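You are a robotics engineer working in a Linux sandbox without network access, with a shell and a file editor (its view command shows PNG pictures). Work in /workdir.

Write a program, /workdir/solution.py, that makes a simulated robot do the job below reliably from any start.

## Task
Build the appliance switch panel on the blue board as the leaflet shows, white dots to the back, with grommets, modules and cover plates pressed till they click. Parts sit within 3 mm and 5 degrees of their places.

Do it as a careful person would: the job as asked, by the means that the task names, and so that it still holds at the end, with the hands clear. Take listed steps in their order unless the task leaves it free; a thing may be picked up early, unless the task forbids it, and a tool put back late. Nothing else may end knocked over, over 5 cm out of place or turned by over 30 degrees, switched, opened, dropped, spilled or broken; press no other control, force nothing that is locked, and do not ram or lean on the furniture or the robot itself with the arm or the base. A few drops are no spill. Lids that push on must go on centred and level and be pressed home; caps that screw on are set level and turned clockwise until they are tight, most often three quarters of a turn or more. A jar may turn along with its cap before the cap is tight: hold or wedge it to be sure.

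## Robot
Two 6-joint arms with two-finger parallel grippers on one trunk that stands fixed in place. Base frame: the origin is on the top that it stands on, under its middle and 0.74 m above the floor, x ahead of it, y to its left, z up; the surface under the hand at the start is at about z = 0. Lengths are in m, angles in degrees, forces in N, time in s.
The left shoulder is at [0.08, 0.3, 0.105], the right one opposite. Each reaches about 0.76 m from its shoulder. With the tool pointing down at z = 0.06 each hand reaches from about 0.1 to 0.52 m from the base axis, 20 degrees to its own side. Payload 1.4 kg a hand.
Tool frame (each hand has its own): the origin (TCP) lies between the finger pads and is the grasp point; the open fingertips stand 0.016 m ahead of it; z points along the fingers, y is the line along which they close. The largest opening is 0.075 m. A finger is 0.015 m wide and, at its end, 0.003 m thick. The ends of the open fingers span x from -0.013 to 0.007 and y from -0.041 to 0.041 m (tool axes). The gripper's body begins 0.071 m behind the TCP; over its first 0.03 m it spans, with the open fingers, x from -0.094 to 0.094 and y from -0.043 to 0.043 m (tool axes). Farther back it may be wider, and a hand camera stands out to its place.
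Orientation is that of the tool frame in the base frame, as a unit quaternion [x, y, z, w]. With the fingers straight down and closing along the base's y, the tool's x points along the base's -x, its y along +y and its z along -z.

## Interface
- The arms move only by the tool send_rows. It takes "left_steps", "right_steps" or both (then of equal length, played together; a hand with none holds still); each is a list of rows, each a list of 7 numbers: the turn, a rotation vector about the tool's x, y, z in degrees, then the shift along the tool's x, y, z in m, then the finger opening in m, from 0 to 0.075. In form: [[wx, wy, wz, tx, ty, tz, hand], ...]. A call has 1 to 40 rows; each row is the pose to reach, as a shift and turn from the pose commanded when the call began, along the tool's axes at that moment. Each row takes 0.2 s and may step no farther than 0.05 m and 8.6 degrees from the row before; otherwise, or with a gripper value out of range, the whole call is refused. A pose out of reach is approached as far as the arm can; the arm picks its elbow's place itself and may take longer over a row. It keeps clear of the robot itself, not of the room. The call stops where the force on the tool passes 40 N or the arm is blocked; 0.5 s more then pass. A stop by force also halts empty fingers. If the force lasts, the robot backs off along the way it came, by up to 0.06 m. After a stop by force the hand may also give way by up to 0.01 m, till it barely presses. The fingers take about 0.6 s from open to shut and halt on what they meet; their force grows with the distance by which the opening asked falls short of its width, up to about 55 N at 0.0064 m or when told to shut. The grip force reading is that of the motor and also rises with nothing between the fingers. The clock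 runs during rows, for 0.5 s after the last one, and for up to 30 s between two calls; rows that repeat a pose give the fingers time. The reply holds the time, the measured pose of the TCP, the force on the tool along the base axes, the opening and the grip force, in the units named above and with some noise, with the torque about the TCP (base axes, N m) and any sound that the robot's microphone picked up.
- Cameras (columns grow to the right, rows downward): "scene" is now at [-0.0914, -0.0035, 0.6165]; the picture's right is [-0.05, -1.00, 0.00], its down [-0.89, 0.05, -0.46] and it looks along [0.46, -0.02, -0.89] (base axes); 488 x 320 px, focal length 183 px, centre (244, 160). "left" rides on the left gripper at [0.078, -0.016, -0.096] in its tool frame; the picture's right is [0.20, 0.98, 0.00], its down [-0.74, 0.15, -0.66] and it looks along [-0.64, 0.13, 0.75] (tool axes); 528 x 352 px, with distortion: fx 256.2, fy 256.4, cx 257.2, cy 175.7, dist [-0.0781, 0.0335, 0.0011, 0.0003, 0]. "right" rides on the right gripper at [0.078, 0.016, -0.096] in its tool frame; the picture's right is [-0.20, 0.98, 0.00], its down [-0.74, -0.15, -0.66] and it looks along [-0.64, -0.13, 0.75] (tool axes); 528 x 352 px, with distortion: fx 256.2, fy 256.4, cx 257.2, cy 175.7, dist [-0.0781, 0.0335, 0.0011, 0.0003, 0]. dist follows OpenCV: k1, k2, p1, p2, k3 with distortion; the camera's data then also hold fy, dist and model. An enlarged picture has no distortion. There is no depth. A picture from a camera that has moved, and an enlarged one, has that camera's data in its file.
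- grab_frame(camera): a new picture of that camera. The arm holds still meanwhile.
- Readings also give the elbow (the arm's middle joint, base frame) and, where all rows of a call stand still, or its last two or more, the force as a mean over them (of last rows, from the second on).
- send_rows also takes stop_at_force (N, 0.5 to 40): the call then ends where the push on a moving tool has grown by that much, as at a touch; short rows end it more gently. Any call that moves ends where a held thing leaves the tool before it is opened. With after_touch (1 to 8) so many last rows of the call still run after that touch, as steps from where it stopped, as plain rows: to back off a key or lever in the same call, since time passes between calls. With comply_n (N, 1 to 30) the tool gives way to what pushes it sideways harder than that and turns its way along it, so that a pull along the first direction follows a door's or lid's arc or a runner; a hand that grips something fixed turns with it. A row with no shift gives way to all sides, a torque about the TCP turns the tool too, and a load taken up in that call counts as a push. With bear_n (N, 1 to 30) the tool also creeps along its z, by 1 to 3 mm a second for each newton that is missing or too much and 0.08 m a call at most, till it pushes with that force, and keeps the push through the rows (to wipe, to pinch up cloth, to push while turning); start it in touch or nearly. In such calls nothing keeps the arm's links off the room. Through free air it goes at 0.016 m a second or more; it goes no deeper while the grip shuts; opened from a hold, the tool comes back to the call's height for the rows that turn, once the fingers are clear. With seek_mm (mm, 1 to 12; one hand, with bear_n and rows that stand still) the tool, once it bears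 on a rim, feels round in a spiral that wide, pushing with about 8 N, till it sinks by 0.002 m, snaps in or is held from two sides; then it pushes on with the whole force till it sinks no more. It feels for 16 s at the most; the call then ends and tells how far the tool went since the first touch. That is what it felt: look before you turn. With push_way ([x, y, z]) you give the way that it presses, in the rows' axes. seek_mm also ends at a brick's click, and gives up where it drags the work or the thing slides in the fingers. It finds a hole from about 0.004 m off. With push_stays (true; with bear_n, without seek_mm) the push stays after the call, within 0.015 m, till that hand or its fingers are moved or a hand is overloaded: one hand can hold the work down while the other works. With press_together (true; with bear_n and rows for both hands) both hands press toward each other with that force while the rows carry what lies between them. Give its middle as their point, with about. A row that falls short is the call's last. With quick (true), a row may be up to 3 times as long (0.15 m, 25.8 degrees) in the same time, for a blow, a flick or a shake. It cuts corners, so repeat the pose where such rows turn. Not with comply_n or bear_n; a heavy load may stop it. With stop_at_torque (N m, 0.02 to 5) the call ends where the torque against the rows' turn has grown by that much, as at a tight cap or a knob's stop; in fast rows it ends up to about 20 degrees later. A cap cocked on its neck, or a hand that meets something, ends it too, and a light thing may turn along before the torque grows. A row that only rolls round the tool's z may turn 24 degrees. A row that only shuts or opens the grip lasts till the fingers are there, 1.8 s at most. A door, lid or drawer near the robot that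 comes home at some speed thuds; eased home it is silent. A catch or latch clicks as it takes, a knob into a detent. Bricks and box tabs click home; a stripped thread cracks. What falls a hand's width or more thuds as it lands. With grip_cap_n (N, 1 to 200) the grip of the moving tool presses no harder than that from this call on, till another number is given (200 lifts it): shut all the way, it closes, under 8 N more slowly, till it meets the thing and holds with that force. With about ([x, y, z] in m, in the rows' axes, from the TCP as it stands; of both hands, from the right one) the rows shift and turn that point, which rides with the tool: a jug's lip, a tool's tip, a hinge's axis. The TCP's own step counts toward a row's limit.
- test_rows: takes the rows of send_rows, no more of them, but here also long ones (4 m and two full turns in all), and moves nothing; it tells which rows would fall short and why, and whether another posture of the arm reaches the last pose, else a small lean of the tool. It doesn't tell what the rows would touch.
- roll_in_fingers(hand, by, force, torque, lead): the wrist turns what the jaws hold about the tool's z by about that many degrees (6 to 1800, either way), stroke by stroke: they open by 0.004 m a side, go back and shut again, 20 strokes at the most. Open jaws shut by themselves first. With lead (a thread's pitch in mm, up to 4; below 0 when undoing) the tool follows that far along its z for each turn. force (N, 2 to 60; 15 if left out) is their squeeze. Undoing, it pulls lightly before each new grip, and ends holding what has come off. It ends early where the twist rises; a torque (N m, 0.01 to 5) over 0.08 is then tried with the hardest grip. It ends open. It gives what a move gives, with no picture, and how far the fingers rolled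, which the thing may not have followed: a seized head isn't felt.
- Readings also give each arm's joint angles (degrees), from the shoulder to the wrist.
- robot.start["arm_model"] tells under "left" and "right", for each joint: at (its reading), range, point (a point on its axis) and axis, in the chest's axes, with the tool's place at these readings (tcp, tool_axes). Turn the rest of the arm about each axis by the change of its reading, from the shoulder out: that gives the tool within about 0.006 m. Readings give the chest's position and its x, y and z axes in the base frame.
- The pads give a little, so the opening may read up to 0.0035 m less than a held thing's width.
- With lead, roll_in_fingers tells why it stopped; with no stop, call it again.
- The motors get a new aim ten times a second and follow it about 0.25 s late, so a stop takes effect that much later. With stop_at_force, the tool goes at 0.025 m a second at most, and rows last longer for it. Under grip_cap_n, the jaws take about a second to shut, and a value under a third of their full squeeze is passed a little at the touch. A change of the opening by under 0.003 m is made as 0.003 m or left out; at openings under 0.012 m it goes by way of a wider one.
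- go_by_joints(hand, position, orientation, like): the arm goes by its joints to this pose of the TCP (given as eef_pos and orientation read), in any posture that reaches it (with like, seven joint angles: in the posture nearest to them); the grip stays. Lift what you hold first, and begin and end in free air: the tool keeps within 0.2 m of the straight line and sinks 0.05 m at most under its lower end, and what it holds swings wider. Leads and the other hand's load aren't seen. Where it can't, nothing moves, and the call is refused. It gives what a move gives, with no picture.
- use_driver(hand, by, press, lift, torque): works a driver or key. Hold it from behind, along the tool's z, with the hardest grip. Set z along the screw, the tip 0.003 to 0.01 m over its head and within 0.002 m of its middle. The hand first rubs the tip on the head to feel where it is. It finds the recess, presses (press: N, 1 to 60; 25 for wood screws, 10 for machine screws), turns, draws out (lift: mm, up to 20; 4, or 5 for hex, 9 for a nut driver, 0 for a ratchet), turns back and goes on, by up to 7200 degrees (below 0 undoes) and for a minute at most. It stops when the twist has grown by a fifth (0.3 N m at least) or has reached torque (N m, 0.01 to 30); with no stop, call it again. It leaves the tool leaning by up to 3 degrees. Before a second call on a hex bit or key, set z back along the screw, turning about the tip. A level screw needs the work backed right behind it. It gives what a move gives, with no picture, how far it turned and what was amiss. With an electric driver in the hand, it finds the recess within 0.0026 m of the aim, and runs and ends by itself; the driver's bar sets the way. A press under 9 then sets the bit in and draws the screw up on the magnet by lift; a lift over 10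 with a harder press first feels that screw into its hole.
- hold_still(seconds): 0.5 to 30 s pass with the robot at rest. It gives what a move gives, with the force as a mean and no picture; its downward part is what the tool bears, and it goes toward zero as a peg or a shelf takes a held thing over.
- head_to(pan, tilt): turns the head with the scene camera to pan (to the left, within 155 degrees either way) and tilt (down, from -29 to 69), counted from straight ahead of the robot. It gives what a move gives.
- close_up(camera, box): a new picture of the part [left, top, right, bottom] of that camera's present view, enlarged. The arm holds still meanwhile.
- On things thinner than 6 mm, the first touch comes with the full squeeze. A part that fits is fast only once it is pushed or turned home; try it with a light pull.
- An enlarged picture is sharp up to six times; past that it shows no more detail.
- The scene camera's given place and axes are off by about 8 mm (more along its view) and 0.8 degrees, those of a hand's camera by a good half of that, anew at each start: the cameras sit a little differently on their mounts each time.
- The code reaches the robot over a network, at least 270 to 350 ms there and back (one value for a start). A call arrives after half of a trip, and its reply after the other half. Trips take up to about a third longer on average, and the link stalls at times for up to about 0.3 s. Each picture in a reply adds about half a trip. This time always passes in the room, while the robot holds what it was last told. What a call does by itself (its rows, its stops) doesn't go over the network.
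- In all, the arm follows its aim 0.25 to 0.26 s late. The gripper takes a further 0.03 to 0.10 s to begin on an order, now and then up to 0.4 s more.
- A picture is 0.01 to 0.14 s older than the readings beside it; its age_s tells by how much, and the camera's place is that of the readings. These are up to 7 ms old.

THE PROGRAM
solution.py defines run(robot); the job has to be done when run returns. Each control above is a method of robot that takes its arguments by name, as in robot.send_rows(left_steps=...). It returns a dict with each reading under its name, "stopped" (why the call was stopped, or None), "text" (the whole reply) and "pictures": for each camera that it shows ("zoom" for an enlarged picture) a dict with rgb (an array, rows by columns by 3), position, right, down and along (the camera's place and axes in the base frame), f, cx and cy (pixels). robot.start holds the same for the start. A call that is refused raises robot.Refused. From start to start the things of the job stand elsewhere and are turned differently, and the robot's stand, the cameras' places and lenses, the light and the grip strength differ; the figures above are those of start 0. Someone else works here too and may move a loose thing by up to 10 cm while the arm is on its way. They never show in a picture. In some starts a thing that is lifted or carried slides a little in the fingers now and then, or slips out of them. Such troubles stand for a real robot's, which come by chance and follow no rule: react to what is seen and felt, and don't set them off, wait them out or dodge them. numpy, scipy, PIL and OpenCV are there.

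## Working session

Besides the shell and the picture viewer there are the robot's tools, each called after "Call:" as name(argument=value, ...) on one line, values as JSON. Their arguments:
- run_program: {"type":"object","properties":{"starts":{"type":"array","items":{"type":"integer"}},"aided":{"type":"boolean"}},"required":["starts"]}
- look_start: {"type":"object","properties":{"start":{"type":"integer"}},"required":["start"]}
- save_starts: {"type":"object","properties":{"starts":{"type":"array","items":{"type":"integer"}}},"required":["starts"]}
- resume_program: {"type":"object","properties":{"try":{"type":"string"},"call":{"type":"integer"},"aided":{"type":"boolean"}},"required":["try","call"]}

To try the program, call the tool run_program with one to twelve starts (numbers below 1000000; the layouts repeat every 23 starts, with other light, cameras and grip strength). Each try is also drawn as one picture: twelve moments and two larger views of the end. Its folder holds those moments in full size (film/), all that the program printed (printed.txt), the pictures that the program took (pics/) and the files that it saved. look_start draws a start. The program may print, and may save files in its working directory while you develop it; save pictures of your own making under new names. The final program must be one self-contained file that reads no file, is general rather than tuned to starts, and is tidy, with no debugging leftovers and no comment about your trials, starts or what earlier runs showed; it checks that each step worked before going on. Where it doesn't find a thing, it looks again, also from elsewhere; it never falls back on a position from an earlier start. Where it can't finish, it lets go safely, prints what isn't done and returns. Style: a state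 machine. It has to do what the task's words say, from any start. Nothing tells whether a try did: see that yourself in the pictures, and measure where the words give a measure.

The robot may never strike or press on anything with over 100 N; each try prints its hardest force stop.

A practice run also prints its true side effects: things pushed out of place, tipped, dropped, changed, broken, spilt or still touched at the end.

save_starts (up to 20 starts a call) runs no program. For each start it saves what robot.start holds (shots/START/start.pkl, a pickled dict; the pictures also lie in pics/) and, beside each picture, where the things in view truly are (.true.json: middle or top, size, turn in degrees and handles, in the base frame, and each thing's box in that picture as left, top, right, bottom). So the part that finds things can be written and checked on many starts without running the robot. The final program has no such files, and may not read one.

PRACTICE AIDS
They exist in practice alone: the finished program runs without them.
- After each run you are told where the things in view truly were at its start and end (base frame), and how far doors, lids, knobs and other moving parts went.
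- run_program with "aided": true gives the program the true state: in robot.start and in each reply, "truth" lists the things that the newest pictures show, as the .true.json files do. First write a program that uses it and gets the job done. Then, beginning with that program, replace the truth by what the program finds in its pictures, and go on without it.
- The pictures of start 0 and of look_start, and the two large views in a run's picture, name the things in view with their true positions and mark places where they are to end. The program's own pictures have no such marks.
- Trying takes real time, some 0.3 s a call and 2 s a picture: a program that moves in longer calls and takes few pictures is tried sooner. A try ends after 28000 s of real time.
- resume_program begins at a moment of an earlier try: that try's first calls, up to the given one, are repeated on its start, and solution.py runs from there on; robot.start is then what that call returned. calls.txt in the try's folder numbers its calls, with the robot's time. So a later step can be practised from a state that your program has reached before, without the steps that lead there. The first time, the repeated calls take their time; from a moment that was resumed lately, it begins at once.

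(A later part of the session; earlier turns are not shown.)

```bash
cd /workdir; cat src/00_head* src/10_geometry* src/20_shapes* src/25_parts*
```

```text
"""Builds the appliance switch panel on the blue board.

The hand camera finds the board and the parts by their edges. One Kalman filter
holds their poses together with the errors of the arm and its camera. A state
machine (Job) takes each part in the leaflet's order, lines it up over its place
by sight, presses it home and checks that it sits.

Lengths are in mm and angles in radians, unless a name or a function says degrees.
A pose is a 4 x 4 matrix; a twist is a rotation vector followed by a shift.
"""
import itertools
import re
from collections import namedtuple
from contextlib import suppress
from enum import Enum, auto
from functools import cache

import cv2
import numpy as np
from scipy import sparse
from scipy.spatial import ConvexHull
from scipy.spatial.transform import Rotation

DEG = np.pi / 180
# ---------------------------------------------------------------- geometry

inv = np.linalg.inv
norm = np.linalg.norm


def frame(axes=None, origin=(0, 0, 0)):
    pose = np.eye(4)
    pose[:3, 3] = origin
    if axes is not None:
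        pose[:3, :3] = axes
    return pose


def shift(x=0.0, y=0.0, z=0.0):
    return frame(origin=(x, y, z))


def rotation(vector):
    return cv2.Rodrigues(np.asarray(vector, float))[0]


def turn(x=0.0, y=0.0, z=0.0):
    """The pose turned by this rotation vector, in degrees."""
    return frame(rotation(np.radians([x, y, z])))


def from_twist(twist):
    return frame(rotation(twist[:3]), twist[3:])


def to_twist(pose):
    return np.r_[Rotation.from_matrix(pose[:3, :3]).as_rotvec(), pose[:3, 3]]


def adjoint(pose):
    """Carries a twist from the axes of this pose to the axes it is given in."""
    axes = pose[:3, :3]
    return np.block([[axes, 0 * axes], [np.cross(pose[:3, 3], axes.T).T, axes]])


def apply(pose, points):
    return points @ pose[:3, :3].T + pose[:3, 3]


def raised(pose, height):
    return shift(z=height) @ pose


def heading(pose):
    """The direction of the pose's x axis from above, in degrees."""
    return np.arctan2(pose[1, 0], pose[0, 0]) / DEG


def apart(first, second):
    """The distance and the angle in degrees between two poses."""
    twist = to_twist(inv(first) @ second)
    return norm(twist[3:]), norm(twist[:3]) / DEG


def off(pose, goal):
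    """The twist from the goal to the pose, along the base's axes."""
    return np.r_[Rotation.from_matrix(pose[:3, :3] @ goal[:3, :3].T).as_rotvec(), pose[:3, 3] - goal[:3, 3]]


def within(twist, limits):
    return (np.abs(twist) < limits).all()


def spread(tilt, yaw, across, up):
    """Limits or standard deviations for a twist, from degrees and mm."""
    return np.array([tilt * DEG, tilt * DEG, yaw * DEG, across, across, up])
# ---------------------------------------------------------------- shapes

Solid = namedtuple('Solid', 'corners planes')


class Shape:
    """The edges of a thing and the convex solids that hide what lies behind it.

    Its x axis points right and its y axis to the back; z = 0 is its underside.
    """

    def __init__(self):
        self.edges = np.zeros((0, 2, 3))
        self.solids = []
        self.corners = np.zeros((0, 3))

    @property
    def extent(self):
        """Half its width and half its length."""
        return np.abs(self.corners[:, :2]).max(0)

    @property
    def small(self):
        return self.extent.max() < 30

    @property
    def cell(self):
        """The grain at which it is looked for."""
        return 1.25 if self.small else 2.5

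    @property
    def middle(self):
        return np.array([0, 0, self.corners[:, 2].max() / 2])

    @property
    def radius(self):
        return norm(self.corners - self.middle, axis=1).max()

    def path(self, *points):
        self.edges = np.r_[self.edges, np.stack([points[:-1], points[1:]], 1)]
        return self

    def rect(self, width, length, z, x=0.0, y=0.0):
        points = rectangle(width, length, z, x, y)
        return self.path(*points, points[0])

    def ring(self, diameter, z, x=0.0, y=0.0):
        points = circle(diameter, z, x, y)
        return self.path(*points, points[0])

    def solid(self, *rings):
        points = np.concatenate(rings)
        self.solids.append(Solid(points, np.unique(ConvexHull(points).equations.round(6), axis=0)))
        self.corners = np.r_[self.corners, points]
        return self

    def box(self, width, length, low, high, x=0.0, y=0.0):
        return self.solid(rectangle(width, length, low, x, y), rectangle(width, length, high, x, y))

    def outline(self, width, length, low, high, y=0.0):
        for foot in rectangle(width, length, low, 0, y):
            self.path(foot, foot + (0, 0, high - low))
        return self.rect(width, length, low, y=y).rect(width, length, high, y=y)

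    def block(self, width, length, low, high):
        return self.outline(width, length, low, high).box(width, length, low, high)

    def walls(self, outer, inner, low, high, y=0.0):
        for side in (-1, 1):
            self.box((outer[0] - inner[0]) / 2, outer[1], low, high, side * (outer[0] + inner[0]) / 4, y)
            self.box(outer[0], (outer[1] - inner[1]) / 2, low, high, 0, y + side * (outer[1] + inner[1]) / 4)
        return self

    def add(self, other, pose):
        """Takes in another shape at this pose."""
        self.edges = np.r_[self.edges, apply(pose, other.edges)]
        self.solids += [Solid(apply(pose, corners), planes @ inv(pose)) for corners, planes in other.solids]
        self.corners = np.r_[self.corners, apply(pose, other.corners)]
        return self

    def distance(self, points):
        """About how far each point lies outside the shape."""
        return np.min([(points @ planes[:, :3].T + planes[:, 3]).max(1) for _, planes in self.solids], 0)


def rectangle(width, length, z, x=0.0, y=0.0):
    return np.array([(x + i * width / 2, y + j * length / 2, z) for i, j in ((-1, -1), (1, -1), (1, 1), (-1, 1))])


def circle(diameter, z, x=0.0, y=0.0, count=24):
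    angle = np.arange(count) * 2 * np.pi / count
    radius = diameter / 2 * (1 + (np.pi / count) ** 2 / 3)
    return np.c_[x + radius * np.cos(angle), y + radius * np.sin(angle), np.full(count, z)]


PLATE_TOP, BOX_FLOOR, BOX_RIM = 20.9, 23.7, 55.5
BACK, FRONT = 40.0, -40.0
COLUMNS, PITCH = (-42.0, -14.0, 14.0, 42.0), 28.0
YOKE_TOP, FLANGE_LOW, FLANGE_TOP = 8.0, 20.3, 23.0
COVER_TOP, WINDOW = 15.8, (111.6, 38.1)


def board_shape():
    shape = Shape().block(200, 220, 0, PLATE_TOP).rect(69, 20, PLATE_TOP, y=-94.2)
    for y in (BACK, FRONT):
        shape.outline(140, 56, PLATE_TOP, BOX_RIM, y).rect(134.6, 50.6, BOX_RIM, y=y).ring(19.9, BOX_FLOOR, y=y)
        shape.walls((140, 56), (134.6, 50.6), PLATE_TOP, BOX_RIM, y).box(140, 56, PLATE_TOP, BOX_FLOOR, y=y)
        for side in (-1, 1):
            shape.rect(9.2, 13.8, BOX_RIM, side * 62.9, y).box(4, 4, BOX_RIM, 66, side * 63.6, y)
    for x in COLUMNS:
        shape.rect(26.3, 14.3, PLATE_TOP, x, 96.5)
    return shape


def yoke_shape():
    shape = Shape().outline(140, 50, 0, YOKE_TOP).walls((140, 50), (109.5, 36.3), 0, YOKE_TOP)
    for x in COLUMNS:
        shape.rect(25.5, 36.3, YOKE_TOP, x).rect(25.5, 36.3, 0, x)
    for x in (-PITCH, 0, PITCH):
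        shape.box(2.5, 37, 0, YOKE_TOP, x)
    return shape.rect(6, 6, YOKE_TOP, -63.6).rect(6, 6, YOKE_TOP, 63.6)


def module_shape(head, top):
    shape = Shape().block(23.55, 34.6, 2.5, FLANGE_LOW).block(26.7, 42.1, FLANGE_LOW, FLANGE_TOP)
    return shape.rect(20.5, 31.6, 0).box(20.5, 31.6, 0, 2.5).block(*head, FLANGE_TOP, top)


def grommet_shape():
    shape = Shape().ring(27, 15).ring(27, 6).ring(11.2, 15).ring(18.5, 2)
    return shape.solid(circle(26.8, 6), circle(26.8, 15)).solid(circle(18.3, 0), circle(18.3, 6))


def cover_shape():
    shape = Shape().outline(152, 59, 0, COVER_TOP).rect(*WINDOW, COVER_TOP).rect(*WINDOW, 12.2).outline(146, 53, 0, 12.2)
    return shape.walls((152, 59), WINDOW, 12.2, COVER_TOP).walls((152, 59), (146, 53), 0, COVER_TOP)


def stand_shape():
    """The leaflet, an A3 sheet of three by three pictures that leans back on its stand.

    Its sides count several times, as they alone tell one column of pictures from the next.
    """
    sheet = Shape().rect(420, 297, 0, y=148.5).rect(400, 256, 0, y=138).rect(133.3, 256, 0, y=138).rect(400, 85.3, 0, y=138)
    for x in (-210, -200, 200, 210) * 4:
        sheet.path((x, 10, 0), (x, 266, 0))
    leaning = shift(z=2) @ turn(x=60)
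    return Shape().add(sheet, leaning).solid(apply(leaning, rectangle(420, 297, 0, y=148.5)), rectangle(420, 170, 0, y=85))


FINGERTIP = 16.0
TIPS = np.array([0, 0, FINGERTIP])
FINGER_SECTIONS = ((FINGERTIP, -5.8, 3.0), (-10.6, -27.5, 7.6), (-66, -78, 31.0))     # z, far x, thickness


@cache
def hand_shape(opening):
    """The fingers at this opening and the gripper's body, in the tool's axes."""
    shape = Shape()
    for side in (-1, 1):
        rings = [np.array([(x, side * (opening / 2 + y), z) for x in (6.2, far) for y in (0, thick)])
                 for z, far, thick in FINGER_SECTIONS]
        shape.solid(rings[0], rings[1]).solid(rings[1], rings[2])
        tip, knee, root = rings
        shape.path(knee[1] + 0.4 * (root[1] - knee[1]), knee[1], tip[1], tip[0], tip[2],
                   knee[2] + 0.3 * (root[2] - knee[2]))
    return shape.box(100, 104, -105, -69, x=-35)


def hand_spheres(opening, camera):
    """Spheres (x, y, z, radius) that cover the hand, with more room the farther they are from the tips."""
    depth, far, thick = np.array(FINGER_SECTIONS)[::-1].T
    spheres = []
    for z in (15, 11, 6, 0, -5, -11, -17, -24, -33, -44, -55, -66):
        for x in np.linspace(6, np.interp(z, depth, far), 5):
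            spheres += [(x, side * (opening / 2 + y), z, np.interp(z, (-66, -24, 15), (7, 1.5, 1)))
                        for side in (-1, 1) for y in (0, np.interp(z, depth, thick))]
    spheres += [(x, y, -85, 22) for x in np.linspace(-72, 0, 4) for y in np.linspace(-45, 45, 5)]
    spheres += [(-43, 0, z, 40) for z in (-120, -150, -185)]
    cube = apply(camera, np.array([0, 0, -18]))
    spheres += [(*cube, 27)] + [(*point, 12) for point in np.linspace(cube, (0, 0, -118), 5)]
    return np.array(spheres)
# ---------------------------------------------------------------- parts and leaflet

# face: the flat pattern by which a thing is spotted; patch: where its colour is read;
# top: its height; waist: its width and length where it is gripped; grip: how high the fingertips hold it;
# hover, entry, seat: the height of its underside where it is clear of the board, starts to fit, and is home;
# bar: the width of a frame's short sides; host: the part that it fits into;
# coats: other colours than its own, each with the height that it reaches to;
# to_find, to_keep: how well a picture has to support its edges for it to be found, and to be taken as still there.
Kind = namedtuple('Kind', 'name shape face patch colours top waist grip hover entry seat clicks bar host coats to_find to_keep',
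                  defaults=[None] * 8 + [(), 0.55, 0.58])


def patch(z, xs, ys):
    return np.array([(x, y, z) for x in xs for y in ys])


def yoke_face():
    face = Shape().rect(140, 50, YOKE_TOP)
    for x in COLUMNS:
        face.rect(25.5, 36.3, YOKE_TOP, x)
    return face


BOARD = Kind('board', board_shape(),
             Shape().rect(200, 220, PLATE_TOP).rect(69, 20, PLATE_TOP, y=-94.2).rect(111, 14.3, PLATE_TOP, y=96.5),
             patch(PLATE_TOP, (-92, 92), range(-100, 101, 25)), ('slate',), 66, to_find=0.65, to_keep=0.5)
STAND = Kind('leaflet', stand_shape(), None, None, ('white',), 260, to_find=0.66, to_keep=0.55)
GROMMET = Kind('grommet', grommet_shape(), Shape().ring(27, 15), circle(19, 15), ('black',), 15,
               waist=(27, 27), grip=10, hover=68, entry=BOX_FLOOR, seat=BOX_FLOOR - 6, clicks=True)
YOKE = Kind('yoke', yoke_shape(), yoke_face(), patch(YOKE_TOP, range(-60, 61, 15), (-21.5, 21.5)), ('steel',), YOKE_TOP,
            waist=(140, 50), grip=3, hover=80, entry=66, seat=BOX_RIM, clicks=False, bar=15.3)
MODULE_BODY = (FLANGE_LOW, 'steel')
MODULE_FIT = dict(waist=(23.7, 35.6), grip=25.5, hover=90, entry=BOX_RIM + YOKE_TOP, seat=BOX_RIM + YOKE_TOP - FLANGE_LOW,
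                  clicks=True, host=YOKE)
SWITCH = Kind('switch', module_shape((23.7, 35.4), 30.4).block(19.7, 31.1, 30.4, 37.4).ring(7.2, 37.4, y=9),
              Shape().rect(19.7, 31.1, 37.4), patch(37.4, (-6.5, 6.5), range(0, 13, 2)),
              ('red', 'green', 'blue', 'yellow'), 37.4, coats=(MODULE_BODY, (30.4, 'white')), **MODULE_FIT)
BLANK = Kind('blank', module_shape((23.5, 35.6), 34.8), Shape().rect(23.5, 35.6, 34.8),
             patch(34.8, (-6, 0, 6), (-11, 0, 11)), ('grey',), 34.8, coats=(MODULE_BODY,), **MODULE_FIT)
FUSE = Kind('fuse', module_shape((23.9, 35.9), 35).rect(15.25, 26.25, 35),
            Shape().rect(23.9, 35.9, 35).rect(15.25, 26.25, 35), patch(35, (-9.8, 9.8), range(-15, 16, 5)),
            ('white',), 35, coats=(MODULE_BODY,), **MODULE_FIT)
CARRIER = Kind('carrier', Shape().block(13.9, 24.5, 1.7, 12.6).rect(11, 21.5, 0).box(11, 21.5, 0, 1.7).block(18.5, 28.3, 12.6, 22),
               Shape().rect(18.5, 28.3, 22), patch(22, (-5, 0, 5), (-10, -8, 8, 10)), ('brown', 'black', 'red'), 22,
               waist=(18.5, 28.3), grip=15, hover=97, entry=FUSE.seat + 35, seat=FUSE.seat + 35 - 12.6, clicks=False, host=FUSE,
               coats=((12.6, 'brass'),))
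COVER = Kind('cover', cover_shape(), Shape().rect(152, 59, COVER_TOP).rect(*WINDOW, COVER_TOP),
             patch(COVER_TOP, (-70, -63, 63, 70), range(-20, 21, 10)), ('brass',), COVER_TOP,
             waist=(152, 59), grip=6, hover=97, entry=68, seat=BOX_RIM, clicks=True, bar=19.6)
KINDS = (BOARD, COVER, YOKE, FUSE, SWITCH, GROMMET, CARRIER, BLANK)      # the easiest to tell come first
DOT = circle(3.5, SWITCH.top, y=9)

# Red, green and blue as shares of the mat's.
COLOURS = dict(slate=(0.51, 0.59, 0.65), black=(0.31, 0.3, 0.3), steel=(0.55, 0.55, 0.55), grey=(1.1, 1.08, 1.07),
               white=(1.8, 1.76, 1.7), brown=(0.73, 0.51, 0.36), red=(1.22, 0.36, 0.31), green=(0.47, 0.85, 0.52),
               blue=(0.42, 0.58, 0.97), yellow=(1.6, 1.28, 0.28), brass=(1.05, 0.82, 0.36))

Step = namedtuple('Step', 'kind colour x y')
LEAFLET = (
    [Step(GROMMET, 'black', 0, y) for y in (BACK, FRONT)]
    + [Step(YOKE, 'steel', 0, y) for y in (BACK, FRONT)]
    + [Step(SWITCH, colour, x, BACK) for colour, x in zip(('red', 'green', 'blue', 'yellow'), COLUMNS)]
    + [Step(BLANK, 'grey', COLUMNS[0], FRONT)]
    + [Step(FUSE, 'white', x, FRONT) for x in COLUMNS[1:]]
    + [Step(CARRIER, colour, x, FRONT) for colour, x in zip(('brown', 'black', 'red'), COLUMNS[1:])]
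    + [Step(COVER, 'brass', 0, y) for y in (BACK, FRONT)]
)
```

```bash
cd /workdir; cat src/30_vision* src/35_fallen*
```

```text
# ---------------------------------------------------------------- vision

Match = namedtuple('Match', 'pose twist cov support share')
GUESSES = np.random.default_rng(0).normal(size=(3000, 6)) * np.linspace(0, 1.4, 3000)[:, None] ** 0.5


def warped(image, mapping, size):
    return cv2.warpPerspective(image, mapping, size, borderValue=[np.nan] * 3, flags=cv2.INTER_LINEAR | cv2.WARP_INVERSE_MAP)


def edge_field(image):
    """For each pixel the cosine and sine of twice its slope's direction; they fade where there is no edge."""
    gx, gy = (np.nan_to_num(cv2.Sobel(image, cv2.CV_32F, *order, scale=1 / 8)) for order in ((1, 0), (0, 1)))
    return np.stack([gx * gx - gy * gy, 2 * gx * gy], -1).sum(2) / ((gx * gx + gy * gy).sum(2)[..., None] + 25)


def balance(slopes):
    """Weights for edge points that give those across a thing as much say as those along it."""
    telling = slopes[:, 3:5] ** 2 / (slopes[:, 3:] ** 2).sum(1, keepdims=True)
    weights = (telling / (telling.sum(0) + 0.05 * len(slopes))).sum(1) + 0.2 / len(slopes)
    return weights / weights.sum()


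def misfit(seen, colours, glare_cost=0.1):
    """How far what is seen is from each of these colours, in the light and with the glare that suit best."""
    light = np.arange(0.7, 1.5, 0.05).reshape(-1, 1, 1)
    rest = seen - light * colours
    glare = rest.mean(2, keepdims=True).clip(0, 0.7)
    return (norm(rest - glare, axis=2) + glare_cost * glare[..., 0]).min(0)


class View:
    """An undistorted picture. Poses are in the camera's axes here."""

    def __init__(self, picture):
        self.rgb = picture['rgb']
        self.focal = picture['f']
        self.centre = np.array([picture['cx'], picture['cy']]) - 0.5
        self.lens = np.array([[self.focal, 0, self.centre[0]], [0, self.focal, self.centre[1]], [0, 0, 1]])
        self.size = np.array(self.rgb.shape[1::-1])
        self.image = cv2.GaussianBlur(16 * np.sqrt(self.rgb.astype(np.float32) + 8), (0, 0), 0.7)

    def project(self, points):
        return self.centre + self.focal * points[..., :2] / np.maximum(points[..., 2:], 1)

    def hidden(self, points, scene):
        """Which points lie behind one of the scene's (shape, pose)."""
        x, y = self.project(points).T
        hidden = np.zeros(len(points), bool)
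        for shape, pose in scene:
            for corners, planes in shape.solids:
                outline = self.project(apply(pose, corners))
                (left, top), (right, bottom) = outline.min(0), outline.max(0)
                near = np.flatnonzero((x > left) & (x < right) & (y > top) & (y < bottom) & ~hidden)
                if len(near):
                    planes = planes @ inv(pose)
                    slope = 1e-9 - planes[:, :3] @ points[near].T
                    crossing = 1 - (0.12 + planes[:, 3:]) / slope
                    hidden[near] = np.where(slope < 0, crossing, 0).max(0).clip(0) < np.where(slope > 0, crossing, 1).min(0).clip(max=1)
        return hidden

    def shows(self, points, scene):
        """Which points lie in the picture, with none of the scene's (shape, pose) before them."""
        pixels = self.project(points)
        seen = ((pixels > 3) & (pixels < self.size - 4)).all(1) & (points[:, 2] > 20)
        seen[seen] = ~self.hidden(points[seen], scene)
        return seen

    def samples(self, shape, pose, scene):
        """Points on the edges in sight, the edges' normals in the picture, and the share that is in sight."""
        ends = apply(pose, shape.edges)
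        gap = max(4.0, 1.2 * self.focal / max(pose[2, 3], 50))
        length = norm(self.project(ends[:, 1]) - self.project(ends[:, 0]), axis=1)
        count = np.floor(np.minimum(length / gap, 200) + np.arange(len(ends)) * 0.618 % 1).astype(int)
        edge = np.repeat(np.arange(len(ends)), count)
        along = (np.arange(len(edge)) - np.repeat(np.cumsum(count) - count, count) + 0.5) / count[edge]
        direction = ends[edge, 1] - ends[edge, 0]
        points = ends[edge, 0] + direction * along[:, None]
        facing = ~self.hidden(points, [(shape, pose)])
        points, direction = points[facing], direction[facing]
        seen = self.shows(points, scene)
        tangent = self.project(points + 1e-3 * direction) - self.project(points)
        tangent /= norm(tangent, axis=1, keepdims=True) + 1e-12
        return points[seen], (tangent[:, ::-1] * (-1, 1))[seen], seen.sum() / max(len(seen), 1)

    def slopes(self, points, normals, pose):
        """How far each edge point moves along its normal, in pixels, with a twist of the thing."""
        depth = points[:, 2:]
        push = np.c_[normals, -(normals * points[:, :2] / depth).sum(1)] * self.focal / depth @ pose[:3, :3]
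        return np.c_[np.cross(apply(inv(pose), points), push), push]

    def contrast(self, points, normals, reach):
        """The offsets along each normal, in half pixels, and the picture's contrast across it there."""
        offsets = np.arange(-2 * reach - 2, 2 * reach + 3) / 2
        profile = 0
        for aside in (-1.5, 0, 1.5):
            middle = self.project(points) + aside * normals[:, ::-1] * (1, -1)
            grid = (middle[:, None] + offsets[:, None] * normals[:, None]).astype(np.float32)
            profile = profile + cv2.remap(self.image, grid, None, cv2.INTER_CUBIC, borderMode=cv2.BORDER_REPLICATE)
        return offsets[1:-1], np.sqrt(((profile[:, 2:] - profile[:, :-2]) ** 2).mean(2)) / 3

    def edges(self, points, normals, reach):
        """The offsets of the contrast's peaks along each normal, and how clear each is (0 to 1)."""
        offsets, contrast = self.contrast(points, normals, reach)
        left, middle, right = contrast[:, :-2], contrast[:, 1:-1], contrast[:, 2:]
        peak = (middle > left) & (middle >= right)
        fine = 0.25 * (left - right) / np.minimum(left + right - 2 * middle, -1e-6)
        return offsets[1:-1] + fine * peak, peak * middle ** 2 / (middle ** 2 + 3)

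    def guess(self, shape, pose, cov, scene):
        """The pose within this uncertainty whose edges fall best on the picture's."""
        points, normals, _ = self.samples(shape, pose, scene)
        if len(points) < 12:
            return pose
        some = slice(None, None, len(points) // 250 + 1)
        twists = GUESSES @ np.linalg.cholesky(cov).T
        slopes = self.slopes(points[some], normals[some], pose)
        moves = slopes @ twists.T
        reach = int(min(3 * moves.std() + 4, 80))
        _, clear = self.edges(points[some], normals[some], reach)
        blur = max(2.0, 0.4 * moves.std())
        clear = cv2.dilate(clear.astype(np.float32), np.ones((1, int(blur) | 1), np.uint8))
        clear = np.pad(cv2.GaussianBlur(clear, (0, 1), blur / 2), ((0, 0), (1, 1)))
        index = np.clip(np.rint(2 * moves).astype(int) + 2 * reach + 1, 0, clear.shape[1] - 1)
        score = balance(slopes) @ np.take_along_axis(clear, index, 1) - 0.004 * (GUESSES ** 2).sum(1)
        return pose @ from_twist(twists[score.argmax()])

    def match(self, shape, expected, cov, scene):
        """Fits the shape's edges to the picture, near the expected pose.

        Gives the pose, what the edges alone say (a twist from that pose and its
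        covariance), how well the picture supports them and the share of them in sight.
        """
        cov = cov + np.diag(spread(0.1, 0.1, 0.15, 0.15) ** 2)
        sliding = np.diag(np.diag(cov) * (1e-4, 1e-4, 1e-4, 1, 1e-4, 1e-4))
        pose = expected
        for leeway in (cov, cov / 12) if shape.small else (cov, cov / 12, sliding):
            pose = self.guess(shape, pose, leeway, scene)
        for width in (1.2, 0.8, 0.5, 0.35):
            points, normals, share = self.samples(shape, pose, scene)
            if len(points) < 12:
                return Match(pose, None, None, 0.0, 0.0)
            width = max(width * self.focal / points[:, 2].mean(), 0.7)
            offsets, clear = self.edges(points, normals, int(3 * width + 2))
            slopes = self.slopes(points, normals, pose)
            prior = to_twist(inv(pose) @ expected)
            twist = np.zeros(6)
            for _ in range(4):
                weight = clear * np.exp(-0.5 * ((offsets - (slopes @ twist)[:, None]) / width) ** 2)
                support = balance(slopes) @ weight.max(1)
                weight /= (weight.sum(1, keepdims=True) + 0.15) * 4 * width ** 2
                info = slopes.T @ (slopes * weight.sum(1, keepdims=True))
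                pull = slopes.T @ (weight * offsets).sum(1)
                twist = np.linalg.solve(info + inv(cov), pull + np.linalg.solve(cov, prior))
            pose = pose @ from_twist(twist)
        alone = inv(info + np.diag(spread(30, 30, 50, 50) ** -2))
        return Match(pose, alone @ (pull - info @ twist), alone, support, share)

    def pixels(self, points):
        x, y = np.clip(np.rint(self.project(points)).astype(int), 0, self.size - 1).T
        return y, x

    def colour(self, points):
        return np.median(self.rgb[self.pixels(points)], 0)

    def plain(self, points):
        """Whether these points are all of about one colour."""
        colours = self.image[self.pixels(points)]
        return np.percentile(norm(colours - np.median(colours, 0), axis=1), 75) < 9

    def tint(self, kind, pose, scene):
        """Which of its colours a thing of this kind has at this pose, if any; the mat round it is the measure."""
        scene = [(kind.shape, pose), *scene]
        around = circle(2, 0) * np.r_[1.4 * kind.shape.extent + 10, 0]
        patch, mat = (points[self.shows(points, scene)] for points in (apply(pose, kind.patch), apply(pose, around)))
        if min(len(patch), len(mat)) < 4:
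            return None
        ratio = self.colour(patch) / (self.colour(mat) + 1)
        misfits = misfit(ratio, np.array([COLOURS[name] for name in kind.colours]))
        return kind.colours[np.argmin(misfits)] if min(misfits) < 0.16 else None

    def spot(self, camera, kind, area):
        """Poses on the table, within the area, at which the picture shows something like this kind's face."""
        edges = kind.face.edges
        radius = norm(edges[..., :2], axis=2).max()
        cell, (pitch, least) = kind.shape.cell, (10, 0.45) if kind.shape.small else (4, 0.35)
        plane = inv(camera) @ shift(*area[0], edges[0, 0, 2]) @ np.diag([cell, cell, 1, 1])
        size = tuple(((area[1] - area[0]) / cell).astype(int).tolist())
        field = cv2.split(cv2.GaussianBlur(edge_field(warped(self.image, self.lens @ plane[:3, [0, 1, 3]], size)), (0, 0), 0.7))

        pairs = [(a + (b - a) * t, b - a) for a, b in edges for t in np.arange(0.5, norm(b - a)) / norm(b - a)]
        points, ways = (np.array(column) @ (1, 1j, 0) for column in zip(*pairs))
        half = int(radius / cell) + 2
        yaws = np.arange(0, 1 if kind is GROMMET else 180, pitch)
        best, turned = np.zeros_like(field)
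        for yaw in yaws:
            spun = np.exp(1j * yaw * DEG)
            cells = np.rint(points * spun / cell + half * (1 + 1j))
            kernel = np.zeros((2 * half + 1,) * 2, complex)
            np.add.at(kernel, (cells.imag.astype(int), cells.real.astype(int)), -(ways * spun / np.abs(ways)) ** 2 / len(ways))
            score = cv2.filter2D(field[0], -1, kernel.real) + cv2.filter2D(field[1], -1, kernel.imag)
            turned[score > best] = yaw
            best = np.maximum(best, score)
        peaks = np.argwhere((best == cv2.dilate(best, np.ones((15, 15), np.uint8))) & (best > least))
        peaks = sorted(peaks.tolist(), key=lambda peak: -best[tuple(peak)])
        return [inv(camera) @ shift(*(area[0] + cell * np.array([column, row]))) @ turn(z=turned[row, column] - 180)
                for row, column in peaks[:30]]
# ---------------------------------------------------------------- vision for fallen parts

SPAN = 20           # how many cells round a place a fallen part is looked for
RANGE = 280.0       # the usual distance from the camera

# poses: of a shape about its middle; rows: for each, its edges over a square of cells; half: that square's half side;
# full: the evidence of the usual pose when all its edges show.
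Aspects = namedtuple('Aspects', 'poses rows half full')
Lead = namedtuple('Lead', 'score pose match')


def facing(way):
    """The least turn that takes the z axis to this direction."""
    return frame(Rotation.align_vectors([way], [(0, 0, 1)])[0].as_matrix())


def evidence(places, ways):
    """Weights for edge points, given as complex numbers; those that one line in a picture could match count less."""
    gaps = (places[:, None] - places) * ways.conj()
    alike = ((ways[:, None] * ways.conj()) ** 2).real.clip(0) * np.exp(-(gaps.real / 2) ** 2 - np.abs(gaps.imag) / 12)
    weights = alike.sum(1) ** -0.5
    return weights / np.sqrt(weights @ alike @ weights + 1e-9)


def thinned(points, normals):
    some = slice(None, None, len(points) // 200 + 1)
    return points[some], normals[some] @ (1, 1j)


@cache
def aspects(shape):
    """A shape as seen from all sides."""
    half = int(shape.radius / shape.cell) + 3
    side = 2 * half + 1
    eye = View(dict(rgb=np.zeros((3 * side, 3 * side, 3)), f=3 * RANGE / shape.cell, cx=1.5 * side, cy=1.5 * side))
    poses, rows, totals = [], [], []
    for index, z in enumerate(np.linspace(-0.99, 0.99, 120)):
        bearing = index * 0.618 % 1 * np.pi         # every part looks much the same after half a turn
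        pose = inv(facing(np.r_[np.sqrt(1 - z * z) * np.array([np.cos(bearing), np.sin(bearing)]), z])) @ shift(*-shape.middle)
        points, ways = thinned(*eye.samples(shape, raised(pose, RANGE), [])[:2])
        places = (eye.project(points) - eye.centre) @ (1, 1j) / 3
        weights = evidence(places, ways)
        totals.append(weights.sum())
        for roll in range(0, 360, 10 if shape.small else 5):
            spun = np.exp(1j * roll * DEG)
            cells = np.rint(places * spun + half * (1 + 1j))
            columns = 2 * np.clip(cells.imag * side + cells.real, 0, side * side - 1).astype(int)
            values = weights * (ways * spun) ** 2
            rows.append(sparse.csr_matrix((np.r_[values.real, values.imag], np.r_[columns, columns + 1], [0, 2 * len(ways)]),
                                          (1, 2 * side * side), np.float32))
            poses.append(turn(z=roll) @ pose)
    return Aspects(poses, sparse.vstack(rows, 'csr'), half, np.percentile(totals, 75))


@cache
def skin(shape):
    """Points all over a shape's faces, and the faces' normals."""
    random, rows = np.random.default_rng(0), []
    for corners, _ in shape.solids:
        hull = ConvexHull(corners)
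        for triangle, plane in zip(corners[hull.simplices], hull.equations):
            count = random.poisson(norm(np.cross(*triangle[1:] - triangle[0])) / (4 * shape.cell) ** 2)
            rows += [np.r_[point, plane[:3]] for point in random.dirichlet((1, 1, 1), count) @ triangle]
    return np.hsplit(np.array(rows), 2)


class Patch:
    """The edges round a place in a picture, as seen head on, less those of the known things."""

    def __init__(self, view, shape, place, known):
        self.shape, self.aspects = shape, aspects(shape)
        self.aim, self.focal, self.half = facing(place), norm(place) / shape.cell, self.aspects.half + SPAN
        rays = self.aim[:3, :3] @ inv([[self.focal, 0, self.half], [0, self.focal, self.half], [0, 0, 1]])
        image = cv2.GaussianBlur(view.image, (0, 0), 0.4 * view.focal / self.focal)
        field = edge_field(warped(image, view.lens @ rays, (2 * self.half + 1,) * 2)) @ (1, 1j)
        explained, (cells, ways) = np.zeros_like(field), self.cells(known[0], known[1] @ (1, 1j))
        np.add.at(explained, cells, ways ** 2)
        field *= 1 - (12 * (field * blurred(explained, 1.2).conj()).real / (np.abs(field) + 1e-6)).clip(0, 1)
        self.field = blurred(field, 0.8).astype(np.complex64)

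    def cells(self, points, ways):
        """The rows and columns on which these edge points fall, and the ways of those that do."""
        points = apply(inv(self.aim), points)
        cells = np.rint(self.focal * points[:, :2] / points[:, 2:] + self.half).astype(int)
        inside = ((cells >= 0) & (cells <= 2 * self.half)).all(1)
        return (cells[inside, 1], cells[inside, 0]), ways[inside]

    def score(self, points, normals):
        (y, x), ways = self.cells(*thinned(points, normals))
        return evidence(x + 1j * y, ways) @ (self.field[y, x] * ways.conj() ** 2).real / self.aspects.full

    def sightings(self, count):
        """The likeliest poses of the shape here, each with its score."""
        poses, rows, half, full = self.aspects
        places = 2 * np.argwhere(cv2.blur(np.abs(self.field), (half, half))[half:-half:2, half:-half:2] > 0.12)
        if not len(places):
            return []
        windows = np.array([self.field[y:y + 2 * half + 1, x:x + 2 * half + 1].ravel() for y, x in places])
        scores = rows @ windows.view(np.float32).T / full
        found = []
        for aspect in np.argsort(-scores.max(1))[:count]:
            y, x = places[scores[aspect].argmax()] - SPAN
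            found.append((scores[aspect].max(), self.aim @ shift(*self.shape.cell * np.array([x, y, self.focal])) @ poses[aspect]))
        return found


def blurred(field, sigma):
    return cv2.GaussianBlur(field.real, (0, 0), sigma) + 1j * cv2.GaussianBlur(field.imag, (0, 0), sigma)


class Relief:
    """The height of the known things all over the table, by the millimetre."""

    def __init__(self, things):
        self.heights = np.zeros(np.ptp(AREA, axis=0).astype(int)[::-1], np.float32)
        solids = [apply(thing.pose, solid.corners) for thing in things for solid in thing.kind.shape.solids]
        for corners in sorted(solids, key=lambda corners: corners[:, 2].max()):
            cv2.fillConvexPoly(self.heights, cv2.convexHull((corners[:, :2] - AREA[0]).astype(np.int32)), corners[:, 2].max())
        self.widened = cv2.dilate(self.heights, np.ones((9, 9), np.uint8))

    def gaps(self, points, heights):
        cells = np.clip((points[..., :2] - AREA[0]).astype(int), 0, np.array(heights.shape[::-1]) - 1)
        return points[..., 2] - heights[cells[..., 1], cells[..., 0]]

    def landed(self, shape, pose, eye):
        """The pose, moved along the line of sight to where the shape meets what lies below."""
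        points, normals = skin(shape)
        middle = apply(pose, shape.middle)
        moves = np.outer(np.arange(0, 130, 2) - middle[2], (eye - middle) / (eye - middle)[2])
        gaps = np.percentile(self.gaps(apply(pose, points - 3 * normals) + moves[:, None], self.heights), 2, axis=1)
        return shift(*moves[np.argmin(np.abs(gaps - 3) + 0.25 * np.abs(moves[:, 2]))]) @ pose

    def unrest(self, shape, pose):
        """By how many mm the shape, at this pose, fails to be propped up from all sides."""
        points = apply(pose, np.r_[skin(shape)[0], shape.corners])
        gaps = self.gaps(points, self.widened)
        props = points[gaps < max(gaps.min(), 0) + 3 * shape.cell] - apply(pose, shape.middle)
        return max(gaps.min() - 4, 0) + max(-points[:, 2].min() - 6, 0) + max(-(props @ circle(2, 0).T).max(0).min(), 0)


class Hunt:
    """The search for a fallen part, which may lie anywhere and any way up, from where the arm stands."""

    def __init__(self, world, part):
        self.arm, self.part, self.shape = world.arm, part, part.kind.shape
        self.view = self.arm.snap()
        world.review(self.view)
        self.scene, self.camera = world.scene(), self.arm.camera.pose
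        self.relief = Relief([thing for thing in world.things if thing.placed and thing is not world.stand])
        spots = self.grid(25, 0)
        self.mat = self.view.colour(spots[self.view.shows(spots, self.scene)])

    def grid(self, step, z):
        """Points all over the table, in the camera's axes."""
        xs, ys = (np.arange(*ends + step / 2, step) for ends in AREA.T)
        return apply(inv(self.camera), np.array([(x, y, z) for x in xs for y in ys]))

    def known(self, view):
        """The edge points of the known things, and their normals."""
        samples = [view.samples(*item, [other for other in self.scene if other is not item])[:2] for item in self.scene]
        return [np.concatenate(column) for column in zip(*samples)]

    def likeness(self, pose):
        """How well the colours in the picture suit the part at this pose, from 0 to 1."""
        points, normals = skin(self.shape)
        tops, names = zip(*self.part.kind.coats, (np.inf, self.part.colour))
        colours = np.array([COLOURS[name] for name in names])[np.searchsorted(tops, points[:, 2] - 0.01 * normals[:, 2])]
        points, normals = apply(pose, points), normals @ pose[:3, :3].T
        front = ~self.view.hidden(points, [(self.shape, pose)]) & ((normals * points).sum(1) < -0.25 * norm(points, axis=1))
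        seen = front & self.view.shows(points, self.scene[:1])
        light = 0.45 + 0.35 * (normals[seen] @ self.camera[2, :3]).clip(0)
        ratios = self.view.rgb[self.view.pixels(points[seen])] / self.mat / light[:, None]
        return (1 - misfit(ratios, colours[seen], glare_cost=0.3) / 0.3).clip(0).sum() / (front.sum() + 2)

    def odds(self, pose):
        """What speaks for this pose, apart from the edges: its colours, its rest and its nearness to where the part fell."""
        place = self.camera @ pose
        way = norm((apply(place, self.shape.middle) - self.part.middle)[:2])
        return self.likeness(pose) - min(self.relief.unrest(self.shape, place) / (20 * self.shape.cell), 0.5) - way / 1500

    def rated(self, sightings):
        """The sightings, each brought to rest and rated, the best first."""
        rated = []
        for score, pose in sightings:
            landed = inv(self.camera) @ self.relief.landed(self.shape, self.camera @ pose, self.camera[:3, 3])
            rated.append((score + 0.4 * self.odds(landed) - abs(np.log(landed[2, 3] / pose[2, 3])) / 2, landed))
        return sorted(rated, key=lambda sighting: -sighting[0])

    def places(self):
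        """The likeliest places, the best first."""
        known, step = self.known(self.view), 2 * SPAN * self.shape.cell
        low, high = self.grid(step, 15), self.grid(step, 62)
        high = high[[self.relief.gaps(apply(self.camera, point) + circle(step, 0), self.relief.heights).min() < 45 for point in high]]
        places = np.r_[low, high]
        large = [(shape, pose) for shape, pose in self.scene[1:] if not shape.small]
        places = places[self.view.shows(places, large) & (norm(places, axis=1) < 1.6 * RANGE)]
        best = []
        for score, pose in self.rated(sum((Patch(self.view, self.shape, place, known).sightings(12) for place in places), [])):
            place = apply(pose, self.shape.middle)
            if all(norm(place - other) > 20 * self.shape.cell for _, other in best):
                best.append((score, place))
        return best

    def leads(self, place, hints=()):
        """What an enlarged picture of this place shows."""
        view = self.arm.snap(apply(self.camera @ shift(*place), circle(3 * self.shape.radius, 0)))
        patch = Patch(view, self.shape, place, self.known(view))

        def refined(pose):
            cov, eye = np.diag(spread(5, 5, self.shape.cell, self.shape.cell) ** 2), inv(pose)[:3, 3] - self.shape.middle
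            cov[3:, 3:] += np.outer(eye, eye) * 0.025 ** 2
            about = adjoint(shift(*self.shape.middle))
            match = view.match(self.shape, pose, about @ cov @ about.T, self.scene)
            edges = match.support * match.share ** 0.5, patch.score(*view.samples(self.shape, match.pose, self.scene)[:2])
            return Lead(sum(edges) + self.odds(match.pose), self.camera @ match.pose, (match, (*edges, self.likeness(match.pose), self.relief.unrest(self.shape,self.camera@match.pose)), view))

        poses = [pose for _, pose in self.rated(patch.sightings(150))[:14]] + [inv(self.camera) @ hint for hint in hints]
        leads = sorted(map(refined, poses), key=lambda lead: -lead.score)
        return leads + [refined(lead.match[0].pose @ turn(z=yaw)) for lead in leads[:3] for yaw in (0, 180)]
```

```bash
cd /workdir; cat src/40_belief* src/50_arm*
```

```text
# ---------------------------------------------------------------- belief

class Belief:
    """A Kalman filter over all uncertain poses and arm errors."""

    def __init__(self):
        self.cov = np.zeros((0, 0))
        self.owners = []

    def add(self, deviations, correct):
        """Takes on new unknowns; correct(change) is called with each change of them."""
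        slot = slice(len(self.cov), len(self.cov) + len(deviations))
        self.cov = np.pad(self.cov, (0, len(deviations)))
        self.owners.append((slot, correct))
        self.loosen(slot, deviations)
        return slot

    def loosen(self, slot, deviations):
        self.cov[slot, slot] += np.diag(deviations ** 2)

    def fade(self, slot, deviations, keep=0.0):
        """Forgets all but a share of what is known of these unknowns."""
        self.cov[slot, :] *= keep
        self.cov[:, slot] *= keep
        self.loosen(slot, deviations * np.sqrt(1 - keep ** 2))

    def update(self, slopes, surprise, noise):
        gain = self.cov @ slopes.T @ inv(slopes @ self.cov @ slopes.T + noise)
        self.cov -= gain @ slopes @ self.cov
        self.cov = (self.cov + self.cov.T) / 2
        change = gain @ surprise
        for slot, correct in self.owners:
            correct(change[slot])


class Body:
    """Something at an uncertain offset from its parent; with no parent, from the base frame."""

    def __init__(self, belief, parent, offset, deviations):
        self.belief, self.parent, self.offset = belief, parent, offset
        self.slot = belief.add(deviations, self.correct)

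    def correct(self, twist):
        self.offset = self.offset @ from_twist(twist)

    def attach(self, parent, offset, deviations):
        self.parent, self.offset = parent, offset
        self.belief.fade(self.slot, deviations)

    @property
    def pose(self):
        return self.offset if self.parent is None else self.parent.pose @ self.offset

    def slopes(self):
        """The twist of this body for a change in each of the filter's unknowns."""
        if self.parent is None:
            slopes = np.zeros((6, len(self.belief.cov)))
        else:
            slopes = adjoint(inv(self.offset)) @ self.parent.slopes()
        slopes[:, self.slot] += np.eye(6)
        return slopes

    def seen_from(self, camera):
        """Its pose in the camera's axes, that pose's slopes and its covariance."""
        pose = inv(camera.pose) @ self.pose
        slopes = self.slopes() - adjoint(inv(pose)) @ camera.slopes()
        return pose, slopes, slopes @ self.belief.cov @ slopes.T

    def observe(self, camera, match):
        pose, slopes, _ = self.seen_from(camera)
        surprise = to_twist(inv(pose) @ match.pose) + match.twist
        self.belief.update(slopes, surprise, match.cov + np.diag(spread(0.15, 0.1, 0.1, 0.1) ** 2))
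# ---------------------------------------------------------------- arm

JOINTS = [0, 1, 3, 4, 5, 6]
PLAY = 0.12 * DEG           # how far the first joint trails its reading
WOBBLE = spread(0.12, 0.12, 0.5, 0.5)
STIFFNESS = 1e3 * np.array([80, 88, 84, 15, 14, 12])        # of the joints, in N mm a radian
TOUCH = 6.0                 # the upright force, in N, that tells of a touch
WIDE_OPEN = 75.0
CLOSE_IN = 215.0            # within this distance of its foot or the head's post, the arm may meet the robot
LEAST_BEND = 30 * DEG       # of the elbow; straighter than this, the arm follows its aim badly
PICTURE = (528, 352)


class Setback(Exception):
    """A step didn't work out; the job has to look and choose anew."""


class NoWay(Setback):
    """The arm has stayed where it was, as it has no free way to its goal."""


def camera_reading(picture):
    axes = Rotation.from_matrix(np.c_[picture['right'], picture['down'], picture['along']])
    return frame(axes.as_matrix(), 1e3 * np.asarray(picture['position']))


class Linkage:
    """An arm's kinematics as read, and as they truly are with the errors learnt so far."""

    def __init__(self, start, side, belief):
        model, chest = start['arm_model'][side], np.array(start['chest position'])
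        self.zero = np.radians(model['at'])[JOINTS]
        self.limits = np.radians(model['range'])[JOINTS]
        self.limits[2, 0] = LEAST_BEND
        self.axes = np.array(model['axis'])[JOINTS]
        self.axes /= norm(self.axes, axis=1, keepdims=True)
        self.points = 1e3 * (np.array(model['point'])[JOINTS] + chest)
        self.base = self.points[0] * (1, 1, 0)
        self.home = frame(Rotation.from_matrix(np.transpose(model['tool_axes'])).as_matrix(), 1e3 * (model['tcp'] + chest))
        self.errors = np.zeros((4, 6))      # joint offsets, sag for each mm of lever, base twist, tool twist
        deviations = np.r_[[1.5 * DEG] * 6, [0.003 * DEG] * 6, spread(0.7, 0.3, 4, 4), spread(0.7, 0.7, 2, 2)]
        self.belief, self.slot = belief, belief.add(deviations, self.correct)
        self.joints = self.zero
        self.play = np.zeros(6)

    def correct(self, change):
        self.errors += change.reshape(4, 6)

    def as_read(self, joints):
        """The tool's pose, and its twist for a turn of each joint."""
        pose, axes, points = np.eye(4), [], []
        for axis, point, angle in zip(self.axes, self.points, joints - self.zero):
            axes.append(pose[:3, :3] @ axis)
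            points.append(apply(pose, point))
            turned = rotation(axis * angle)
            pose = pose @ frame(turned, point - turned @ point)
        pose = pose @ self.home
        return pose, np.c_[axes @ pose[:3, :3], np.cross(axes, pose[:3, 3] - points) @ pose[:3, :3]].T

    def levers(self, joints):
        """The lever of the hand's weight about each joint."""
        pose, slopes = self.as_read(joints)
        return -pose[2, :3] @ (slopes[3:] + np.cross(slopes[:3].T, (0, 0, -100)).T)

    def truly(self, joints):
        offsets, sag, base, tool = self.errors
        pose, slopes = self.as_read(joints + offsets + sag * self.levers(joints))
        return shift(*self.base) @ from_twist(base) @ shift(*-self.base) @ pose @ from_twist(tool), slopes

    @property
    def pose(self):
        return self.truly(self.joints - self.play)[0]

    def slopes(self):
        pose, by_joint = self.truly(self.joints)
        slopes = np.zeros((6, len(self.belief.cov)))
        by_base = adjoint(inv(pose) @ shift(*self.base))
        slopes[:, self.slot] = np.c_[by_joint, by_joint * self.levers(self.joints), by_base, np.eye(6)]
        return slopes

    def read(self, pose, near):
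        """The joint readings that go with this reading of the tool; failing those, the ones given as near."""
        joints = self.invert(self.as_read, pose, near)
        return near if joints is None else joints

    @staticmethod
    def invert(model, goal, joints):
        for _ in range(16):
            pose, slopes = model(joints)
            error = to_twist(inv(pose) @ goal)
            if np.abs(error * (100, 100, 100, 1, 1, 1)).max() < 0.01:
                return joints
            step = np.linalg.lstsq(slopes, error, rcond=None)[0]
            joints = joints + step * min(1, 0.5 / np.abs(step).max())
        return None

    def solve(self, goal, margin=3):
        """The joint readings that put the tool at this pose, or None if it is out of reach."""
        x, y, _ = self.outward(goal)
        bearing = np.arctan2(y, x) / DEG
        roll = (bearing - heading(goal)) % 360 - 180
        mirror = np.sign(self.axes[0, 2])
        joints = self.invert(self.truly, goal, np.radians([mirror * bearing, 15, 90, 60, 90, mirror * roll]))
        if joints is not None and (np.abs(joints - self.limits.mean(1)) < np.ptp(self.limits, axis=1) / 2 - margin * DEG).all():
            return joints
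        return None

    def outward(self, pose):
        """The level vector from the arm's foot to this pose."""
        return (pose[:3, 3] - self.base) * (1, 1, 0)

    def lifted(self, pose, rise):
        """The pose raised; close in, it also draws away from the arm's foot, the more so if the fingers point there."""
        distance = norm(self.outward(pose))
        way = self.outward(pose) / distance
        away = max(np.interp(rise, (0, 32, 160), (0, 8, 136)), -rise * pose[:3, 2] @ way)
        return shift(*way * np.clip(CLOSE_IN - distance, 0, away)) @ raised(pose, rise)

    def solve_leaning(self, goal, pivot=TIPS):
        """As solve, with the fingers leaning outward, about a point of the tool, as far as the reach demands."""
        axis = np.cross(self.outward(goal), (0, 0, 1))
        pivot = apply(goal, pivot)
        for lean in (0, 1, 2, 3, 4, 6, 8, 10, 13, 16, 20, 25, 30, 36, 43):
            joints = self.solve(shift(*pivot) @ frame(rotation(axis / norm(axis) * lean * DEG)) @ shift(*-pivot) @ goal)
            if joints is not None:
                return joints
        return None


class Arm:
    """One arm with its gripper and camera."""

    def __init__(self, robot, side, belief):
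        self.robot, self.side, self.belief = robot, side, belief
        self.linkage = Linkage(robot.start, side, belief)
        self.hand = Body(belief, self.linkage, np.eye(4), WOBBLE)
        self.reply = robot.start
        self.aim = self.reading
        self.linkage.joints = self.linkage.read(self.aim, self.linkage.zero)
        picture = robot.start['pictures'][side]
        self.camera = Body(belief, self.hand, inv(self.aim) @ camera_reading(picture), spread(0.6, 0.6, 5, 5))
        self.lens = View(picture)
        self.asked = WIDE_OPEN
        self.calibrated = False
        self.sounds = []

    @property
    def reading(self):
        axes = Rotation.from_quat(self.reply[self.side + '_orientation']).as_matrix()
        return frame(axes, 1e3 * np.array(self.reply[self.side + '_eef_pos']))

    @property
    def opening(self):
        return 1e3 * self.reply[self.side + '_opening']

    @property
    def touching(self):
        return abs(self.reply[self.side + '_contact_force'][2]) > TOUCH

    @property
    def joints(self):
        return self.linkage.joints

    def note(self, reply):
        """Takes in the reply to a move."""
        self.reply, linkage = reply, self.linkage
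        self.sounds += re.findall(r'snap|click|pop', str(reply.get('heard')))
        joints = linkage.read(self.reading, np.radians(reply[self.side + '_joint angles'])[JOINTS])
        moved = joints - linkage.joints
        linkage.joints = joints
        linkage.play[0] = np.clip(linkage.play[0] + moved[0], -PLAY, PLAY)
        keep = np.exp(-np.abs(moved).max() / (6 * DEG))
        self.hand.offset = from_twist(keep * to_twist(self.hand.offset))
        self.belief.fade(self.hand.slot, WOBBLE, keep)

    def rows(self, poses, opening):
        rows, turned = [], np.zeros(3)
        for pose in poses:
            twist = to_twist(inv(self.aim) @ pose)
            way = twist[:3] / DEG
            turned = min(way, way - 360 * way / (norm(way) + 1e-9), key=lambda choice: norm(choice - turned))
            rows.append(np.r_[turned, twist[3:] / 1e3, min(opening, WIDE_OPEN) / 1e3].tolist())
        return {self.side + '_steps': rows}

    def allows(self, path, opening):
        """Whether the arm keeps clear of itself at all these joint readings."""
        poses = [self.linkage.as_read(joints)[0] for joints in path]
        way_there = [self.linkage.as_read(joints)[0] for joints in np.linspace(self.joints, path[0], 8)[1:-1]]
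        text = self.robot.test_rows(**self.rows(way_there + poses, opening))['text']
        last_short = re.search(r'fall short: row [\d, ]*?(\d+) \(', text)
        return last_short is None or int(last_short[1]) <= len(way_there)

    def send(self, poses):
        """Runs through these poses, as read. True if nothing stopped it."""
        for first in range(0, len(poses), 40):
            batch = poses[first:first + 40]
            self.note(self.robot.send_rows(**self.rows(batch, self.asked)))
            if self.reply['stopped'] or 'out of reach' in self.reply['text']:
                self.aim = self.reading
                return False
            self.aim = batch[-1]
        return True

    @property
    def lead(self):
        """How far the joints' command is ahead of them."""
        return self.linkage.read(self.aim, self.joints) - self.joints

    def command(self, path, pace):
        """Commands these joint angles one after the other, by at most pace mm a row."""
        limits = self.linkage.limits + (0.5 * DEG, -0.5 * DEG)
        poses = []
        for start, end in itertools.pairwise([self.joints + self.lead, *np.clip(path, *limits.T)]):
            for count in itertools.count(1):
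                leg = [self.linkage.as_read(joints)[0] for joints in np.linspace(start, end, count + 1)]
                if all((np.array(apart(*pair)) < (pace, 8)).all() for pair in itertools.pairwise(leg)):
                    break
            poses += leg[1:]
        return self.send(poses)

    def travel(self, path, pace=35.0):
        """Goes through these joint readings, in free air."""
        if path and not self.command(np.array(path) + self.linkage.play, pace):
            raise Setback(f'the arm was stopped on its way ({self.reply["stopped"]})')

    def push(self, force=0.0, point=np.zeros(3)):
        """Stays where it is and pushes straight down on a point; with no force, it lets up."""
        pose, slopes = self.linkage.truly(self.joints)
        down = -force * pose[2, :3]
        torques = slopes.T @ np.r_[np.cross(apply(inv(pose), point), down), down]
        return self.command([self.joints + torques / STIFFNESS] * 3, pace=4)

    def move(self, goal, pace=6.0):
        """Takes the hand straight to a pose nearby; the command keeps its lead over the arm."""
        start, ahead = self.hand.pose, inv(self.hand.offset)
        twist = to_twist(inv(start) @ goal)
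        count = max(int(max(norm(twist[3:]) / pace, norm(twist[:3]) / (4 * DEG))) + 1, 3)
        path = [self.joints]
        for share in np.arange(1, count + 1) / count:
            path.append(self.linkage.invert(self.linkage.truly, start @ from_twist(share * twist) @ ahead, path[-1]))
            if path[-1] is None:
                raise Setback('the hand cannot reach its place')
        return self.command(np.array(path[1:]) + self.lead + self.linkage.play, pace)

    def reach(self, goal, limits, pace=6.0):
        """Moves till the joints' friction leaves the hand within these limits. False if it meets something."""
        for _ in range(7):
            if within(off(self.hand.pose, goal), limits):
                break
            if not self.move(goal, pace) or self.touching and not within(off(self.hand.pose, goal), limits):
                return False
        return True

    def attainable(self, goal):
        """This pose of the hand, leaning as far as the reach demands."""
        joints = self.linkage.solve_leaning(goal @ inv(self.hand.offset))
        if joints is None:
            raise Setback('the hand cannot reach its place')
        return self.linkage.truly(joints)[0] @ self.hand.offset

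    def grip(self, opening):
        self.asked = opening
        if not self.send([self.aim] * 5):
            self.send([self.aim] * 5)

    def snap(self, points=None):
        """A picture, enlarged to show these points if any are given."""
        size = np.array(PICTURE)
        middle, zoom = size / 2, 1
        if points is not None:
            pixels = np.clip(self.lens.project(apply(inv(self.camera.pose), points)), 0, size)
            zoom = np.clip((size / (np.ptp(pixels, axis=0) + 24)).min(), 1, 4)
            middle = np.clip((pixels.min(0) + pixels.max(0)) / 2, size / zoom / 2, size - size / zoom / 2)
        box = np.rint(np.r_[middle - size / zoom / 2, middle + size / zoom / 2]).astype(int).tolist()
        return View(self.robot.close_up(camera=self.side, box=box)['pictures']['zoom'])

    def calibrate(self):
        """Finds where the camera sits on the hand, from the open fingers in its picture."""
        self.grip(WIDE_OPEN)
        fingers = hand_shape(round(self.opening, 1))
        view = self.snap(apply(self.hand.pose, fingers.edges.reshape(-1, 3)))
        for _ in range(2):
            pose, _, cov = self.hand.seen_from(self.camera)
            match = view.match(fingers, pose, cov, [])
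            self.calibrated = match.support > 0.6
            if self.calibrated:
                self.hand.observe(self.camera, match)
        self.grip(0)
```

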